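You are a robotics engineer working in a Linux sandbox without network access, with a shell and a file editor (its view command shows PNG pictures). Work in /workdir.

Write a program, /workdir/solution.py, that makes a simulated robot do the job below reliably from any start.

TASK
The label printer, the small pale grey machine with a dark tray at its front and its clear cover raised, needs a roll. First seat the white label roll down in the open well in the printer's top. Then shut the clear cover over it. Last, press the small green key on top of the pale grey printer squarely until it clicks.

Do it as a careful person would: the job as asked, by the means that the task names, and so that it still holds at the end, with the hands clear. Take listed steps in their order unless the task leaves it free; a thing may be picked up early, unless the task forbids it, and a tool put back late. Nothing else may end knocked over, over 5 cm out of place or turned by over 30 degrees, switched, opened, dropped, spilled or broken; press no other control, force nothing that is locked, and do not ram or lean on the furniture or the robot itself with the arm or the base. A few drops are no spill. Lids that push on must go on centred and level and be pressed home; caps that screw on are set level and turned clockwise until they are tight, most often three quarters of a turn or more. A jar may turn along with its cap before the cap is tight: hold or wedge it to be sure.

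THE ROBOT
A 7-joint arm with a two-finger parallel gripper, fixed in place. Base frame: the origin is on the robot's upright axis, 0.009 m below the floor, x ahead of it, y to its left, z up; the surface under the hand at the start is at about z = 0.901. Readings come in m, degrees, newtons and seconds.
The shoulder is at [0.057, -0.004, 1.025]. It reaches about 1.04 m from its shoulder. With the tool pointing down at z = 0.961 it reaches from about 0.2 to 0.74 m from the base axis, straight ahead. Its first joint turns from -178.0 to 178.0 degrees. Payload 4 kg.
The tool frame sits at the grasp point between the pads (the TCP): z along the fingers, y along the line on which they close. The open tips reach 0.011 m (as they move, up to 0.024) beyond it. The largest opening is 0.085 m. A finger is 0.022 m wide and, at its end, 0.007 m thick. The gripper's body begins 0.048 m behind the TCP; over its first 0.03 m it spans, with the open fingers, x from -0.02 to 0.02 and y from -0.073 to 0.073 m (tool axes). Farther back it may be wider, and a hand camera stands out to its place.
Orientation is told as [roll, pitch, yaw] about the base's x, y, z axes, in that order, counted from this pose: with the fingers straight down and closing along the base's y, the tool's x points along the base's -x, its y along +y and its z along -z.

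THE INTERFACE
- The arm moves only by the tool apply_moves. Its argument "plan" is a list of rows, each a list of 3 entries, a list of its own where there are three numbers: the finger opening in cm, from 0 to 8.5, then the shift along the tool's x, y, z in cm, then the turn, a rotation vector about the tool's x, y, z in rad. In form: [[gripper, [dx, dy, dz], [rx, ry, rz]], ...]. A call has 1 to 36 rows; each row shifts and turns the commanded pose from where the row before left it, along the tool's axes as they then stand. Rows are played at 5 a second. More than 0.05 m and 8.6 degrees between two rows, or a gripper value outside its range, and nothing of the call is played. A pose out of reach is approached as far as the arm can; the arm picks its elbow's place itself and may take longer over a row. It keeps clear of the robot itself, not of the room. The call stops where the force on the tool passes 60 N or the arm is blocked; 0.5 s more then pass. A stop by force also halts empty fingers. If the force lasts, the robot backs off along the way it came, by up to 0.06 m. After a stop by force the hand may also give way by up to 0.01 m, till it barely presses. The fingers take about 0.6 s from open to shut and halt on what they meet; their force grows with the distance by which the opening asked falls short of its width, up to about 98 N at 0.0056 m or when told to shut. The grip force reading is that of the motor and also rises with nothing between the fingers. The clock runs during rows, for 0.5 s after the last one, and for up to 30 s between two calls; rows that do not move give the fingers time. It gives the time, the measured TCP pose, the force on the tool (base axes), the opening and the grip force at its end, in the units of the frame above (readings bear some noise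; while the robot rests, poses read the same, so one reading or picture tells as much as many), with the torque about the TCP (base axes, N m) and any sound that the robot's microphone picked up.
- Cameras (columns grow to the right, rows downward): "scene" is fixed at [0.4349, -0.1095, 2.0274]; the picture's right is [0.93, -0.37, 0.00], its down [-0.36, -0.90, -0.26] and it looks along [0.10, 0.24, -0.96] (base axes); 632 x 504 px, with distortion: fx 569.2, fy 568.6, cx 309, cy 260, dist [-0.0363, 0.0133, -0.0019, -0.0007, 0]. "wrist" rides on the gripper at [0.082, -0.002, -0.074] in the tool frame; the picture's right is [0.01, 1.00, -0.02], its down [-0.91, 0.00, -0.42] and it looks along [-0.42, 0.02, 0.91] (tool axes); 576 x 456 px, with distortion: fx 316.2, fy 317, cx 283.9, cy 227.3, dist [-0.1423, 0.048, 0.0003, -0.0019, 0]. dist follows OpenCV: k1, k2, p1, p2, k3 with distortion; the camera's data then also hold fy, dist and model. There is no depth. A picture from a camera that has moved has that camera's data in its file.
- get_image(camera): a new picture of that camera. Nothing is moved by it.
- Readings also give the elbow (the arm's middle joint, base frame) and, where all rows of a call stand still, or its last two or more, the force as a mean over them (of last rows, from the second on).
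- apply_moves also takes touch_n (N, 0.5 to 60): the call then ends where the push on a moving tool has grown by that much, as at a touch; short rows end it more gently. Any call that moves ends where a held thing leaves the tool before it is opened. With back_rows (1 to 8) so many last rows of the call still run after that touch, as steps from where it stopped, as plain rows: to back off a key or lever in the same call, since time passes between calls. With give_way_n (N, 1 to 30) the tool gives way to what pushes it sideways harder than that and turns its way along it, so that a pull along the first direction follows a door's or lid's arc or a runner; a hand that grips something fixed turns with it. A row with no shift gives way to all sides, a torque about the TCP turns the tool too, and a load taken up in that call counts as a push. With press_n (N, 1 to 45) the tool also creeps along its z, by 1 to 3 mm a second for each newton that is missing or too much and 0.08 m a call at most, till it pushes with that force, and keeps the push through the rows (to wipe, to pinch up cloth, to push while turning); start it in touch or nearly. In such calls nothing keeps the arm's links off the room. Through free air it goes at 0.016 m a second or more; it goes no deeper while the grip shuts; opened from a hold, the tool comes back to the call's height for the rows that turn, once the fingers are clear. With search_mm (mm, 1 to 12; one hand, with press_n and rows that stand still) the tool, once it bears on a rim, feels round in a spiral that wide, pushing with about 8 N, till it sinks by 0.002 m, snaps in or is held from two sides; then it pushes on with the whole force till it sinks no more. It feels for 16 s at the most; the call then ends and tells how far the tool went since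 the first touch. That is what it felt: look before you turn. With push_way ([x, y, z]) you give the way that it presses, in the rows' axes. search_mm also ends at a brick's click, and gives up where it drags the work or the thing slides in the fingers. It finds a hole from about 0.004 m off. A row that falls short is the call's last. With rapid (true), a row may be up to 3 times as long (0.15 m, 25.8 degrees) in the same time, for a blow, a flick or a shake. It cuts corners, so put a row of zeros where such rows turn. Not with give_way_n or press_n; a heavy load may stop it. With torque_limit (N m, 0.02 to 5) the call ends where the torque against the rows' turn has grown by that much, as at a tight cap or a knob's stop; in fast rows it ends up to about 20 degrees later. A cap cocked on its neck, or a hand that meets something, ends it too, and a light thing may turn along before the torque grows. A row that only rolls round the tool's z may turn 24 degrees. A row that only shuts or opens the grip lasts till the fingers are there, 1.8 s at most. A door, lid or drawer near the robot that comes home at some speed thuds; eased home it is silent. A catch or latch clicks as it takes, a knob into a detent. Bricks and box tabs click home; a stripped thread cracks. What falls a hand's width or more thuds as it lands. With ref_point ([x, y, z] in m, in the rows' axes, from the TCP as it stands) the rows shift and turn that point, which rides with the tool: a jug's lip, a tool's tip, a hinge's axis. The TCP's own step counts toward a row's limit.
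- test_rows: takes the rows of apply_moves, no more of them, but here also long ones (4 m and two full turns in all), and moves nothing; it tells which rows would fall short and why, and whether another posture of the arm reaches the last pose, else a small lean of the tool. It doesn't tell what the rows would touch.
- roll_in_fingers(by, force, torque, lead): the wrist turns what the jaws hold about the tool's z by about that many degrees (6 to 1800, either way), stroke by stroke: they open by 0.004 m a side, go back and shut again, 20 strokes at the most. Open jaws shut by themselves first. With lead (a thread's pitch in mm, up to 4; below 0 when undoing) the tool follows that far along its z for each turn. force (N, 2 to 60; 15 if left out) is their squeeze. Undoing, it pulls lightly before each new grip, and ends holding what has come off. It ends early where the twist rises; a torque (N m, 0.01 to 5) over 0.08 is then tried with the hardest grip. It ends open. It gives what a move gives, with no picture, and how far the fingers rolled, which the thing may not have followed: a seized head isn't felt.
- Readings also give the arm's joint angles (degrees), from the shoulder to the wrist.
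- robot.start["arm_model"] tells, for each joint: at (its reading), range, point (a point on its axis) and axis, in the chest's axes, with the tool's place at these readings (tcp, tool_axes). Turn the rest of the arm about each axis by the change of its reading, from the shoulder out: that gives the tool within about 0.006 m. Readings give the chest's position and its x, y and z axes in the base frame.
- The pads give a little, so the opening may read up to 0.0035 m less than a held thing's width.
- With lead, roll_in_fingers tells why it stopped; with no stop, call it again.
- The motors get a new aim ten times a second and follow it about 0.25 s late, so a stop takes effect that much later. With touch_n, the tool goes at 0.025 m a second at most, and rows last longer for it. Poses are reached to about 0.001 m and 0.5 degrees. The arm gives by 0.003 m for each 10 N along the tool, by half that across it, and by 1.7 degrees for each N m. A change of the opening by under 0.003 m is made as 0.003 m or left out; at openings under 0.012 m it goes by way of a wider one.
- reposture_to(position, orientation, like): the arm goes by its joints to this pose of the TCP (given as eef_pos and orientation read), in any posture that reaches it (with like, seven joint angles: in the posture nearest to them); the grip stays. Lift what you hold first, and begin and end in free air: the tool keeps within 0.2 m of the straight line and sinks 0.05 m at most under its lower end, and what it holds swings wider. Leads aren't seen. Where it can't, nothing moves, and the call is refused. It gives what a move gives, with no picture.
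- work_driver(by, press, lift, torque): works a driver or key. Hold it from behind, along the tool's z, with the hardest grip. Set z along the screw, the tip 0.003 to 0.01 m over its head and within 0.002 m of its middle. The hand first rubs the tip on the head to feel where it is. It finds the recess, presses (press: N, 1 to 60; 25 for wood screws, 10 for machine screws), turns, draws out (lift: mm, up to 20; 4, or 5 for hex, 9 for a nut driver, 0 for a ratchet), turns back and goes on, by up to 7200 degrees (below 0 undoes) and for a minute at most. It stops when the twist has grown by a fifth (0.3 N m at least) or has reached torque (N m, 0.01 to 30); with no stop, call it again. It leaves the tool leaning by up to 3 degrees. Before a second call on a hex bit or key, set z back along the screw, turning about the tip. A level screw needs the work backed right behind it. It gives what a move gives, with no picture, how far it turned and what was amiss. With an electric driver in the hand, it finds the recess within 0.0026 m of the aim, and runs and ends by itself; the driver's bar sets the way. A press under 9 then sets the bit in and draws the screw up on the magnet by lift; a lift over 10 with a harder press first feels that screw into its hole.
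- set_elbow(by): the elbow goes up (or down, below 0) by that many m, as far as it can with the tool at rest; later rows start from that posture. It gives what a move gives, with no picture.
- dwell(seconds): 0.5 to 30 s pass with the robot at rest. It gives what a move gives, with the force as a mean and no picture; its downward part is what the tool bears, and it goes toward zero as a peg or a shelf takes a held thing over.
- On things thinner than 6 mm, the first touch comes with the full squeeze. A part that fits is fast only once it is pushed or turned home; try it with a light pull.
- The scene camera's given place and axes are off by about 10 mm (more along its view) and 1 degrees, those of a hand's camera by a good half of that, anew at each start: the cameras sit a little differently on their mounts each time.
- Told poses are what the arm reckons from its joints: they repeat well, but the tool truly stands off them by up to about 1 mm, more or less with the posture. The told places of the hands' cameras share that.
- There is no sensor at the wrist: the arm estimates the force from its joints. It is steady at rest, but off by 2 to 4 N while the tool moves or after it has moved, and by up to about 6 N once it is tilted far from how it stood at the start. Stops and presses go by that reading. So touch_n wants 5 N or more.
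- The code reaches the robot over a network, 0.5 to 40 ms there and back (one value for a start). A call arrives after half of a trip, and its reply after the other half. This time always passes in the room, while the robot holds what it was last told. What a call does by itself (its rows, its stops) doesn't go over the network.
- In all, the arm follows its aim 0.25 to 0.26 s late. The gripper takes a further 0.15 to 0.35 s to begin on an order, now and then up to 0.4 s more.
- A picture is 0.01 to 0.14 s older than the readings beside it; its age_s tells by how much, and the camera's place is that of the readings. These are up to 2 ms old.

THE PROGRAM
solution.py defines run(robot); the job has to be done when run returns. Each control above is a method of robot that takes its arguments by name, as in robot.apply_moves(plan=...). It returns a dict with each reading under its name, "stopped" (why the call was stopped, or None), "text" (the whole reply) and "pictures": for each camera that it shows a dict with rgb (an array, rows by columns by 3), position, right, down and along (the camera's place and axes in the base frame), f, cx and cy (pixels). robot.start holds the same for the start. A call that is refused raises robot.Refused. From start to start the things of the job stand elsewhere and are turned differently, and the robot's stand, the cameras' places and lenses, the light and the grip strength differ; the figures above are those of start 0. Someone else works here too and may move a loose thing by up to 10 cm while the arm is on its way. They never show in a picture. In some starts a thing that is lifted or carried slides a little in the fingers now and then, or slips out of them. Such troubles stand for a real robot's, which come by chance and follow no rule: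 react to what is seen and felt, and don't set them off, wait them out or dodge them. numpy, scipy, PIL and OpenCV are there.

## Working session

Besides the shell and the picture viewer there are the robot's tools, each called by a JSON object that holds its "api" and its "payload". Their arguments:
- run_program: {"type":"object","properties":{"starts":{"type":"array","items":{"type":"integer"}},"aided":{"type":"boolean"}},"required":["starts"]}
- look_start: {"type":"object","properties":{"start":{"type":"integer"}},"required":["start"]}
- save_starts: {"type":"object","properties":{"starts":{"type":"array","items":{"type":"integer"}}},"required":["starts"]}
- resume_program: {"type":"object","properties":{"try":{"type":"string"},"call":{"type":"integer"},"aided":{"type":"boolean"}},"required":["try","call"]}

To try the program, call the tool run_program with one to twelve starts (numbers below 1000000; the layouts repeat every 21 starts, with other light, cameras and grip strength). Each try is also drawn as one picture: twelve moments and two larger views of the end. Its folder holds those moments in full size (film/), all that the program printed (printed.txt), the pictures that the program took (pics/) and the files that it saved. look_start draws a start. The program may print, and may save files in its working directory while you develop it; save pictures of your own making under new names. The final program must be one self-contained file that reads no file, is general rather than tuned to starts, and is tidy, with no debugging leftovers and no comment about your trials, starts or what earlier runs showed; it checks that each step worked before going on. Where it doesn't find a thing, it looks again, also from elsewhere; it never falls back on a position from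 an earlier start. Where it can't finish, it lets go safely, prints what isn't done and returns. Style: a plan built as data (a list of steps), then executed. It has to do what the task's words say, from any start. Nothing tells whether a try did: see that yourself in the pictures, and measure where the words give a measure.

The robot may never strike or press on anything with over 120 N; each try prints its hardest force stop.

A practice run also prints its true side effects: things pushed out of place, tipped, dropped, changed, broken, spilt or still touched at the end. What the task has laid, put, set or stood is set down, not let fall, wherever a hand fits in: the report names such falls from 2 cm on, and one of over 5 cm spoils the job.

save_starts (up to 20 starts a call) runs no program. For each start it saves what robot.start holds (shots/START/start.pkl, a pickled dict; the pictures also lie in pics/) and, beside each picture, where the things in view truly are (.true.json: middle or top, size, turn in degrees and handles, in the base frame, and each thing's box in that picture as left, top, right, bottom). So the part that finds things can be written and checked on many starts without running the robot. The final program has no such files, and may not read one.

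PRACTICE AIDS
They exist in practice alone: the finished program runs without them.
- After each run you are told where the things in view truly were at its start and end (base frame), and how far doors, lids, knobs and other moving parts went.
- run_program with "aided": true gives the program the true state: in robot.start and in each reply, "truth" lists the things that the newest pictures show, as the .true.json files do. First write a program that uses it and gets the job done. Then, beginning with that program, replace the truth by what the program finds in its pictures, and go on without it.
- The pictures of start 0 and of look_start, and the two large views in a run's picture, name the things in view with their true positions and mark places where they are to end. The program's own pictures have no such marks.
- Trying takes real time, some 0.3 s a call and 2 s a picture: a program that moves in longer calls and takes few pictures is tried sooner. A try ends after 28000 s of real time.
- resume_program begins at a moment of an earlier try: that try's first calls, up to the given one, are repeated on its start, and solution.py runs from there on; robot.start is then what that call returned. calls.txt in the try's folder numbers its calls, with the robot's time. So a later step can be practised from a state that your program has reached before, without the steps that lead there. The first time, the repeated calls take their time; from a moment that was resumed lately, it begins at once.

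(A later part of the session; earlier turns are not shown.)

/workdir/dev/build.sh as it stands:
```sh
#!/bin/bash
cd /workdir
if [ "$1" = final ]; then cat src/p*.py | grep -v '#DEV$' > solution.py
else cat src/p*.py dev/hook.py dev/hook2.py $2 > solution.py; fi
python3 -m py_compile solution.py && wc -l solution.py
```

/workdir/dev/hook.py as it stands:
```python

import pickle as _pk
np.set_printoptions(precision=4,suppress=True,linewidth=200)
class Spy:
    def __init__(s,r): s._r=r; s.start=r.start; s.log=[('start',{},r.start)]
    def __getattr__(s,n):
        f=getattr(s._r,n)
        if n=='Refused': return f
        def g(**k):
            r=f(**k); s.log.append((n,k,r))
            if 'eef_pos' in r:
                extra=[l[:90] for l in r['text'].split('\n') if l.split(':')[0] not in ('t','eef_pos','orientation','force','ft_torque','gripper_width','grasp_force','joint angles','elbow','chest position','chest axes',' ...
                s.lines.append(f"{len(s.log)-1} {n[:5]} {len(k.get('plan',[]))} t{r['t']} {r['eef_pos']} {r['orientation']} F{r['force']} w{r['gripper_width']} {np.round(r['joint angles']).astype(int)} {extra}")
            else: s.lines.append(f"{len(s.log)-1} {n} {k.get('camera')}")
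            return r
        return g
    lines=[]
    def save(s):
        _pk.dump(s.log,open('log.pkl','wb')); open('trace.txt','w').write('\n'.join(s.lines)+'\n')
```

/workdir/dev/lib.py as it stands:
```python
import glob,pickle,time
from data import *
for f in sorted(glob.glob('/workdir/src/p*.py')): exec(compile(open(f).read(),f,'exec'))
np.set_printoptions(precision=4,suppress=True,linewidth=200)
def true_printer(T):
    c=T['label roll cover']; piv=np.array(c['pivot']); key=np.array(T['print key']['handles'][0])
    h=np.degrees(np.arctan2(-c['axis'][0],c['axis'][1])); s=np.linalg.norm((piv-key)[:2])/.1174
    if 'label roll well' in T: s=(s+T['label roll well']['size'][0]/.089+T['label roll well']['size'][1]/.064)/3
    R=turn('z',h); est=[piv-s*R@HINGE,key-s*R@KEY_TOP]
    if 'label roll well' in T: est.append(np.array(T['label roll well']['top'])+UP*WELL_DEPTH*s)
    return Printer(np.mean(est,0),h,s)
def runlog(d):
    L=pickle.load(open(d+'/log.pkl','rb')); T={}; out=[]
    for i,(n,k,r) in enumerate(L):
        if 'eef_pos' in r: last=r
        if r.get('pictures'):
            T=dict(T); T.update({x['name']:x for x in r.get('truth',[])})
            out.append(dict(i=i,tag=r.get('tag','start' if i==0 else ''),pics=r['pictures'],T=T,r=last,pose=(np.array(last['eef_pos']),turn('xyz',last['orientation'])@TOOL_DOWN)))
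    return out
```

```bash
cd /workdir && cat src/p4_job.py
```

```text
# ---------------------------------------------------------------- the job

WELL_LEAN, CATCH_LEAN, TIPPING_LEAN = 30, 38, 55
GRIP_DEPTH = 0.017
GRIP_CLEARANCE, GRIP_SQUEEZE = 0.012, 0.007
CLEAR_SIGHT, FAINT_SIGHT = 0.7, 0.42
# Viewpoints around the printer: distance, heading off the printer's own, lean, spin.
SURVEY = [(0.36, 0, 35, 0), (0.29, 0, 35, 0), (0.25, 25, 30, -70), (0.23, 0, 35, 0), (0.25, -25, 30, 70)]


class Job:
    """What is known of the workplace, and the actions that the plan is made of."""

    def __init__(self, robot):
        self.arm = Arm(robot)
        position, axes = self.arm.pose
        camera = View(robot.start["pictures"]["wrist"]).told
        self.eye = axes.T @ (camera.position - position)
        self.gaze = axes.T @ (camera.axes[2] - 0.1 * camera.axes[1])
        self.turning_height = max(position[2], self.arm.shoulder[2] + 0.175)
        self.mount_error = np.zeros(6)
        self.overview = View(robot.start["pictures"]["scene"])
        self.overview_printer = self.printer = self.white = None
        self.roll = self.roll_view = None
        self.held = self.held_width = self.pick_pose = None
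        self.seated = self.latched = False

    # ---- looking

    def look(self):
        return View(self.arm.picture("wrist"), self.mount_error)

    def look_at(self, target, distance, heading, lean, spin=0.0):
        """Bring the hand's camera to a distance from the target, leaning otherwise if the reach demands, and look."""
        for change in sorted(range(-20, 31, 2), key=abs):
            axes = attitude(heading, lean + change, spin)
            position = target - axes @ (self.eye + distance * self.gaze)
            if self.arm.reaches(position, axes):
                self.arm.move((position, axes))
                break
        return self.look()

    def swing_to(self, bearing, radius):
        """Turn the raised arm to a bearing, the camera facing outward."""
        self.arm.rise_to(self.turning_height)
        position = self.arm.shoulder + radius * direction(bearing)
        self.arm.reposture(np.r_[position[:2], self.turning_height], attitude(bearing, 30))

    def look_at_printer(self):
        """Look at the printer's top and note where it stands now."""
        for distance, lean in ((0.24, 35), (0.32, 42)):
            view = self.look_at(self.printer.place([0, 0, 0.015]), distance, self.printer.heading, lean)
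            tracked = track_printer(view, self.printer)
            if tracked:
                self.printer = tracked
                return view
        raise Failed("the printer is out of sight")

    # ---- finding the printer

    def sight_printer(self):
        """A rough place of the printer, from the scene camera or else from the hand as it swings over the desk."""
        rough = self.overview_printer = spot_printer(self.overview, 1.0) if self.overview else None
        bearing = self.arm.bearing(self.arm.rest_pose[0])
        for swing in (0, 35, -35, 70, -70):
            if not rough:
                self.swing_to(bearing + swing, 0.45)
                self.overview = View(self.arm.picture("scene"))
                self.overview_printer = spot_printer(self.overview, 1.0)
                rough = spot_printer(self.look(), 1.0) or self.overview_printer
        if not rough:
            raise Failed("no printer is in sight")
        return rough

    def find_printer(self):
        """Measure the printer from several sides, which also calibrates the hand's camera."""
        printer = self.sight_printer()
        self.swing_to(self.arm.bearing(printer.rim), self.arm.radius(printer.rim) - 0.22)
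        printer = spot_printer(self.look(), 1.0)
        if not printer:
            self.overview = None
            raise Failed("the printer is not where it seemed to be")
        views, landmarks, poses = [], [], []
        for distance, aside, lean, spin in SURVEY:
            view = self.look_at(printer.place([-0.02, 0, 0]), distance, printer.heading + aside, lean, spin)
            rough = spot_printer(view, printer.scale)
            pixels = read_landmarks(view, rough) if rough else None
            if pixels is not None:
                views.append(view)
                landmarks.append(pixels)
                poses.append(self.arm.pose)
                printer = fit_printer(views, landmarks, [], rough)[0]
        if len(views) < 3:
            raise Failed("the well was not seen clearly enough")
        pads = read_pads(views[0], np.mean([view.grey for view in views], axis=0), poses[0])
        printer, mount_error, misfit = fit_printer(views, landmarks, pads, printer)
        note("printer", self, printer, len(views), len(pads), round(misfit, 1))  #DEV
        if misfit > 6:
            printer, mount_error, misfit = fit_printer(views, landmarks, [], printer)
        if misfit > 6:
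            raise Failed("the views of the printer do not agree")
        self.printer, self.mount_error = printer, mount_error
        self.white = white_of(views[-1], printer)

    # ---- finding the roll

    def places_in(self, overview):
        """Where a picture of the scene camera shows something like the roll."""
        printer, seen = self.printer, self.overview_printer or self.printer
        key = printer.place(KEY_MIDDLE)
        offset = key - overview.camera.at_height(overview.camera.project(seen.place(KEY_MIDDLE)), key[2])
        rolls = spot_rolls(overview, white_of(self.overview, seen), printer.table, printer.scale, 0.3)
        return [roll.centre + offset for roll in rolls[:2]]

    def places_to_search(self):
        """Places where the roll may be, the likeliest first."""
        yield from [self.roll.centre] if self.roll else self.places_in(self.overview)[:1]
        for swing in (50, -50):
            self.swing_to(self.arm.bearing(self.printer.rim) + swing, 0.4)
            yield from self.places_in(View(self.arm.picture("scene")))
        for ahead, aside in ((-0.42, -0.25), (-0.42, 0), (-0.42, 0.25), (-0.17, 0.25), (-0.17, 0), (-0.17, -0.25)):
            yield self.printer.place([ahead, aside, 0])

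    def sight_roll(self, place, least_score):
        """Look for the roll around a place, on the desk or on what stands there; tell whether it is seen."""
        arm, printer = self.arm, self.printer
        by_printer = np.linalg.norm((place - printer.rim)[:2]) < 0.2
        target = np.r_[place[:2], printer.table + (0.08 if by_printer else 0.03)]
        view = self.look_at(target, 0.3, arm.bearing(target), 30 if by_printer else 15)
        for floor in [printer.table, printer.table + 0.025] + [printer.rim[2]] * int(by_printer):
            rolls = spot_rolls(view, self.white, floor, printer.scale, least_score)
            if rolls:
                self.roll, self.roll_view = rolls[0], view
                note("roll", self, self.roll, spot_rolls.scores, self.roll.upright)  #DEV
                return True
        return False

    def find_roll(self):
        if self.roll and np.linalg.norm((self.roll.centre - self.printer.rim)[:2]) < 0.1:
            self.seated = lies_in_well(self.look_at_printer(), self.printer)
            if self.seated:
                return
        for least_score in (CLEAR_SIGHT, FAINT_SIGHT):
            for place in self.places_to_search():
                if 0.1 < self.arm.radius(place) < 0.85 and self.sight_roll(place, least_score):
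                    centred = np.linalg.norm((self.roll.centre - place)[:2]) < 0.05
                    if centred or self.sight_roll(self.roll.centre, least_score):
                        return
        raise Failed("no roll is in sight")

    # ---- taking the roll

    @property
    def travel_height(self):
        return self.printer.rim[2] + 0.085

    def aloft(self, pose):
        return raised(pose, max(self.travel_height - pose[0][2], 0.03))

    def outward(self, heading):
        """This heading or its opposite, whichever leads away from the arm at the roll."""
        bearing = self.arm.bearing(self.roll.centre)
        return bearing + wrap(heading - bearing, 180)

    def end_grasp(self, heading):
        """The fingers on the roll's ends, so near its top that they hardly need to enter the well."""
        roll = self.roll
        heading += wrap(roll.heading + 90 - heading, 180)
        in_hand = heel(roll.length) + attitude(0, WELL_LEAN).T @ [0.006, 0, GRIP_DEPTH - roll.radius]
        poses = [(roll.centre - axes @ in_hand, axes) for axes in (attitude(heading, lean) for lean in (12, 0, -12))]
        return next((pose for pose in poses if self.arm.reaches(*pose)), poses[-1])

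    def side_grasp(self, heading):
        """The fingers on the roll's round side: from above if it lies, aslant if it stands."""
        roll = self.roll
        axes = attitude(heading, TIPPING_LEAN if roll.upright else 0)
        grip_point = roll.centre + UP * (0.008 if roll.upright else 0.0)
        return grip_point - axes[:, 2] * (tip_reach(2 * roll.radius) - 0.009), axes

    def crowding(self, pose, width, views):
        """How many points of the opened hand, at this pose, lie where something may stand."""
        points = pose[0] + hand_points(width + GRIP_CLEARANCE) @ pose[1].T
        points = points[points[:, 2] < self.printer.rim[2]]
        return int(np.sum(~seen_free(points, views, self.white, np.r_[self.roll.centre[:2], self.printer.table])))

    def confirm_roll(self, views):
        roll, support = fit_roll(views, self.roll, (0.01, 0.01, 0.01, 0.1, 0.1), (8, 4, 2))
        note("roll", self, roll, round(support, 2))  #DEV
        flat = roll.centre[2] < self.printer.table + 0.015
        if support < 0.55 or flat or np.linalg.norm((roll.centre - self.roll.centre)[:2]) > 0.008:
            raise RollLost("the roll is no longer where it was seen")
        self.roll = roll

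    def take_roll(self, grasp, heading, width):
        """Go down around the roll, making sure on the way that it is still there, grip it and lift it."""
        arm = self.arm
        arm.move(raised(grasp(heading), 0.095))
        near = self.look()
        self.confirm_roll([self.roll_view, near])
        self.pick_pose = grasp(heading)
        arm.grip(width + GRIP_CLEARANCE)
        if arm.feel(raised(self.pick_pose, 0.07), self.pick_pose, step=0.01):
            raise RollLost("the hand met something on its way down")
        self.confirm_roll([near, self.look()])
        arm.grip(width - GRIP_SQUEEZE)
        note("width", self, arm.width - width)  #DEV
        if abs(arm.width - width) > 0.0045:
            raise RollLost("the fingers did not close on the roll")
        in_hand = self.roll.seen_from(arm.pose)
        self.held, self.held_width = in_hand._replace(centre=in_hand.centre * [1, 0, 1]), arm.width
        self.carry(self.aloft(arm.aim))

    def check_hold(self):
        if self.held:
            self.roll = self.held.carried_to(self.arm.pose)
        if not self.held or self.arm.width < (self.held_width + self.arm.opening) / 2:
            self.held = None
            raise RollLost("the roll has slipped out of the fingers")

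    def carry(self, *poses):
        try:
            self.arm.move(*poses, step=0.025)
        finally:
            self.check_hold()

    def release(self):
        self.arm.grip(self.arm.width + 0.005)
        self.held = None

    def set_down(self, pose):
        """Lower the held roll at a pose until the desk bears it, and leave it there."""
        self.carry(self.aloft(pose))
        self.arm.feel(raised(pose, -0.006), step=0.01)
        self.check_hold()
        self.release()
        self.back_off()

    def bare_place(self, views):
        """The nearest place on the desk with room for the roll and the fingers all around."""
        here = np.r_[self.roll.centre[:2], self.printer.table]
        places = here + np.vstack([circle(radius, 16) for radius in (0.01, 0.04, 0.07, 0.1, 0.14)])
        places = places[[self.arm.radius(place) > 0.25 for place in places]]
        patch = np.vstack([circle(radius, 24) for radius in (0.015, 0.03, 0.045, 0.06, 0.075)])
        points = places[:, None] + patch
        free = seen_free(points, views, self.white, here) | (np.linalg.norm(points - here, axis=2) < 0.045)
        return places[np.argmax(free.mean(axis=1) - 0.1 * np.linalg.norm(places - here, axis=1))]

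    def free_roll_ends(self):
        """If the roll stands on end or its ends are hemmed in, take it by its sides and lay it on bare desk."""
        roll, bearing = self.roll, self.arm.bearing(self.roll.centre)
        by_ends, views = self.end_grasp(bearing), [self.roll_view]
        note("crowd", self, self.crowding(by_ends, roll.length, views))  #DEV
        if not roll.upright and self.crowding(by_ends, roll.length, views) == 0:
            return
        views += [self.look_at(roll.centre, 0.3, bearing, 5, spin) for spin in (-75, 75)]
        headings = (bearing - 90, bearing + 90) if roll.upright else (self.outward(roll.heading),)
        crowding, heading = min((self.crowding(self.side_grasp(h), 2 * roll.radius, views), h) for h in headings)
        note("crowd", self, self.crowding(by_ends, roll.length, views), crowding)  #DEV
        if not roll.upright and self.crowding(by_ends, roll.length, views) <= crowding:
            return
        place = self.bare_place(views)
        self.take_roll(self.side_grasp, heading, 2 * roll.radius)
        sideways = bearing + np.copysign(90, wrap(heading - bearing))
        axes = attitude(sideways, TIPPING_LEAN - 90 if roll.upright else 0)
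        self.set_down((place + UP * roll.radius - axes @ self.held.centre, axes))
        if not self.sight_roll(place, FAINT_SIGHT) or self.roll.upright:
            raise RollLost("the roll does not lie where it was laid")

    def pick_up_roll(self):
        self.take_roll(self.end_grasp, self.outward(self.roll.heading + 90), self.roll.length)
        self.held = self.held._replace(axes=turn("x", 90))
        self.measure_hold(self.look())

    def measure_hold(self, view):
        """See how the roll sits between the fingers; tell how far it has slid."""
        self.check_hold()
        fits = [fit_roll([view], self.roll._replace(centre=self.roll.centre - UP * sunk),
                         (0.004, 0.004, 0.001, 0.01, 0.01), (8, 4, 2)) for sunk in (0.0, 0.006, 0.012)]
        roll, support = max(fits, key=lambda fit: fit[1] - 10 * np.linalg.norm(fit[0].centre - self.roll.centre))
        slid = np.linalg.norm(roll.centre - self.roll.centre)
        note("held", self, roll, round(support, 2), (roll.centre - self.roll.centre).round(4))  #DEV
        if support < 0.6 or slid > 0.02:
            return 0.0
        self.held = self.held._replace(centre=roll.seen_from(self.arm.pose).centre * [1, 0, 1])
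        return slid

    # ---- at the printer

    def over_well(self, gap, before=0.0):
        """The pose that holds the roll a gap above the well's rim."""
        axes = attitude(self.printer.heading, WELL_LEAN)
        centre = self.printer.rim + UP * (self.held.radius + gap) - self.printer.back * before
        return centre - axes @ self.held.centre, axes

    def line_up(self):
        """Hold the roll just over the well, allowing for a slide in the fingers and for a shift of the printer."""
        for before in (0.15, 0.25):
            self.carry(self.over_well(0.035, before))
            view = self.look()
            self.measure_hold(view)
            tracked = track_printer(view, self.printer)
            if tracked:
                break
        else:
            raise Failed("the printer is out of sight")
        note("printer", self, tracked)  #DEV
        if np.linalg.norm(tracked.rim - self.printer.rim) > 0.0025:
            self.printer = tracked
        self.carry(self.over_well(0.035, 0.1), self.over_well(0.03, 0.02), self.over_well(0.014))
        for _ in range(3):
            view = self.look()
            slid, tracked = self.measure_hold(view), track_printer(view, self.printer)
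            if tracked and np.linalg.norm(tracked.rim - self.printer.rim) > 0.005:
                self.printer = tracked
                raise Failed("the printer has moved")
            if slid < 0.0015:
                break
            self.carry(self.over_well(0.014))

    def seat_roll(self):
        """Lower the roll into the well as far as the fingers go, and let go there."""
        arm = self.arm
        self.check_hold()
        self.line_up()
        arm.feel(self.over_well(0.006), self.over_well(-WELL_DEPTH * self.printer.scale - 0.004))
        self.check_hold()
        if self.roll.centre[2] > self.printer.rim[2] - 0.008:
            raise Failed("the roll caught on the rim")
        note("release", self, self.roll)  #DEV
        arm.move(arm.shifted(UP * 0.001))
        self.release()
        arm.move(arm.shifted(UP * 0.015), arm.shifted(UP * 0.05 - self.printer.back * 0.02))
        arm.grip(OPEN)
        self.seated = lies_in_well(self.look_at_printer(), self.printer)
        note("printer", self, self.printer, np.round(lies_in_well.values, 2))  #DEV
        if not self.seated:
            raise RollLost("the roll is not down in the well")

    def on_tab(self, angle, radius, lean):
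        """The pose with the edge of the shut fingertips on the tab's outer face, were the cover open by angle."""
        axes = attitude(self.printer.heading, lean)
        return self.printer.on_cover(angle, radius, TAB_FACES[1]) - axes @ heel(0.0), axes

    def draw_cover_down(self):
        """Reach over the raised cover, draw it down by its tab and press it into its catch."""
        arm = self.arm
        for lean in range(WELL_LEAN, 56, 2):
            over = [self.on_tab(angle, radius, lean)
                    for angle, radius in ((60, 0.135), (95, 0.118), (108, 0.112), (112, 0.088))]
            if all(arm.reaches(*pose) for pose in over):
                break
        arc = [self.on_tab(*stage) for stage in np.linspace([108, 0.088, lean], [8, 0.095, CATCH_LEAN], 21)]
        arm.grip(0.0)
        arm.move(*over[:-1])
        if arm.feel(over[-1]):
            raise Failed("the fingers met something behind the cover")
        arm.clicks = 0
        arm.feel(*arc, force=20, step=0.01)
        if np.linalg.norm(arm.pose[0] - arc[-1][0]) > 0.01:
            raise Failed("the cover did not swing down")
        arm.press_home(travel=0.02, step=0.003)
        self.latched = arm.clicks > 0
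        arm.move(arm.shifted(UP * 0.04))
        arm.grip(OPEN)

    def shut_cover(self):
        if not self.latched:
            self.draw_cover_down()
        angle = cover_angle(self.look_at_printer(), self.printer)
        note("printer", self, self.printer, angle)  #DEV
        if not self.latched or (angle is not None and angle > 8):
            self.latched = False
            raise Failed("the cover's catch did not take")

    def press_key(self):
        """Press the key's middle from straight above, the fingers as upright as the reach allows."""
        arm = self.arm
        for lean in range(0, 30):
            axes = attitude(self.printer.heading, lean, 90)
            on_key = self.printer.place(KEY_TOP) - axes[:, 2] * tip_reach(0.0), axes
            if arm.reaches(*raised(on_key, 0.015), spare=0.008):
                break
        before = on_key[0] + UP * 0.045 - self.printer.back * 0.02, axes
        arm.grip(0.0)
        arm.move(before, raised(on_key, 0.012))
        arm.clicks = 0
        arm.move(raised(on_key, 0.004))
        arm.press_home(travel=0.011, step=0.002)
        arm.move(raised(on_key, 0.012), before)
        if not arm.clicks:
            arm.grip(OPEN)
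            self.look_at_printer()
            raise Failed("the key did not click")

    def withdraw(self):
        place = self.printer.place([-0.17, 0, 0])
        self.arm.move((np.r_[place[:2], self.travel_height + 0.05], attitude(self.printer.heading, 20, 45)))
        self.arm.grip(OPEN)

    # ---- after a mishap

    def back_off(self):
        """Take the hand up into free air, open unless it holds the roll."""
        arm = self.arm
        if self.printer:
            if not self.held and arm.width > arm.opening + 0.001:
                self.release()
            arm.rise_to(self.travel_height)
        if not self.held:
            arm.grip(OPEN)

    def give_up(self):
        """Put a held roll back where it was taken from and leave the hand in free air."""
        if self.held:
            self.set_down(self.pick_pose)
        else:
            self.back_off()


# ---------------------------------------------------------------- the plan

Step = namedtuple("Step", "name action tries on_roll")

FIND_ROLL = Step("find the roll", Job.find_roll, 2, True)
PLAN = [
    Step("find the printer", Job.find_printer, 3, False),
    FIND_ROLL,
    Step("free the roll's ends", Job.free_roll_ends, 1, True),
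    Step("pick up the roll", Job.pick_up_roll, 1, True),
    Step("seat the roll in the well", Job.seat_roll, 4, True),
    Step("shut the cover", Job.shut_cover, 3, False),
    Step("press the green key", Job.press_key, 3, False),
    Step("take the hand away", Job.withdraw, 2, False),
]
FRESH_STARTS = 8


def attempt(name, action, job):
    """Carry out an action; give what went wrong, or None."""
    try:
        action(job)
    except Exception as trouble:
        print(f"Could not {name}: {trouble}")
        if not isinstance(trouble, Failed): __import__("traceback").print_exc(file=__import__("sys").stdout)  #DEV
        return trouble
    return None


def run(robot):
    """Work through the plan. A failed step is tried again; if the roll is lost, the work resumes at finding it."""
    job = Job(robot)
    index = failures = fresh_starts = 0
    while index < len(PLAN):
        step = PLAN[index]
        trouble = None if step.on_roll and job.seated else attempt(step.name, step.action, job)
        if trouble is None:
            index, failures = index + 1, 0
            continue
        attempt("back off", Job.back_off, job)
        failures += 1
        if failures < step.tries and not isinstance(trouble, RollLost):
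            continue
        attempt("let go", Job.give_up, job)
        if not step.on_roll or step is FIND_ROLL or fresh_starts == FRESH_STARTS:
            print("Not done: " + "; ".join(rest.name for rest in PLAN[index:]))
            return
        index, failures, fresh_starts = PLAN.index(FIND_ROLL), 0, fresh_starts + 1
    print("Done: the roll is seated, the cover is shut and the key has clicked.")
```

```bash
cd /workdir && dev/build.sh dev && ls && ls runs 2>/dev/null | tail -20; cat dev/ev.py
```

```text
1203 solution.py
__pycache__
dev
pics
runs
shots
solution.py
src
start0
summ.py
009_start46
009_start47
009_start48
009_start49
009_start50
009_start51
009_start52
009_start53
010_start42
010_start43
010_start45
010_start47
010_start48
011_start42
011_start43
012_start42
012_start43
012_start45
012_start47
012_start48
from lib import *
import sys
for d in sorted(sum([glob.glob('runs/'+a+'*') for a in sys.argv[1:]],[])):
    L=open(d+'/trace.txt').read().split('\n')
    if not any('Could not' in l for l in L): continue
    print(d)
    for i,l in enumerate(L):
        if 'Could not' in l:
            j=max(k for k in range(i) if ' apply ' in L[k] or ' repos ' in L[k]); w=L[j]; print('   ',w[:w.index(']')+1],w[w.index('F['):w.index('w0')+7],w[w.rindex('['):][:150],'=>',l[13:])
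    last=None; P=None
    for e in runlog(d):
        if 'label roll' in e['T'] and 'print key' in e['T']:
            P=P or true_printer(e['T']); r=e['T']['label roll']; c=np.array(r['centre'])
            if c[2]-P.table<.05 and (last is None or np.linalg.norm(c-last)>.002): print('      ',e['i'],(turn('z',-P.heading)@(c-P.rim))[:2].round(3),round(c[2]-P.table,3),r['yaw'],r['tilt']); last=c
```

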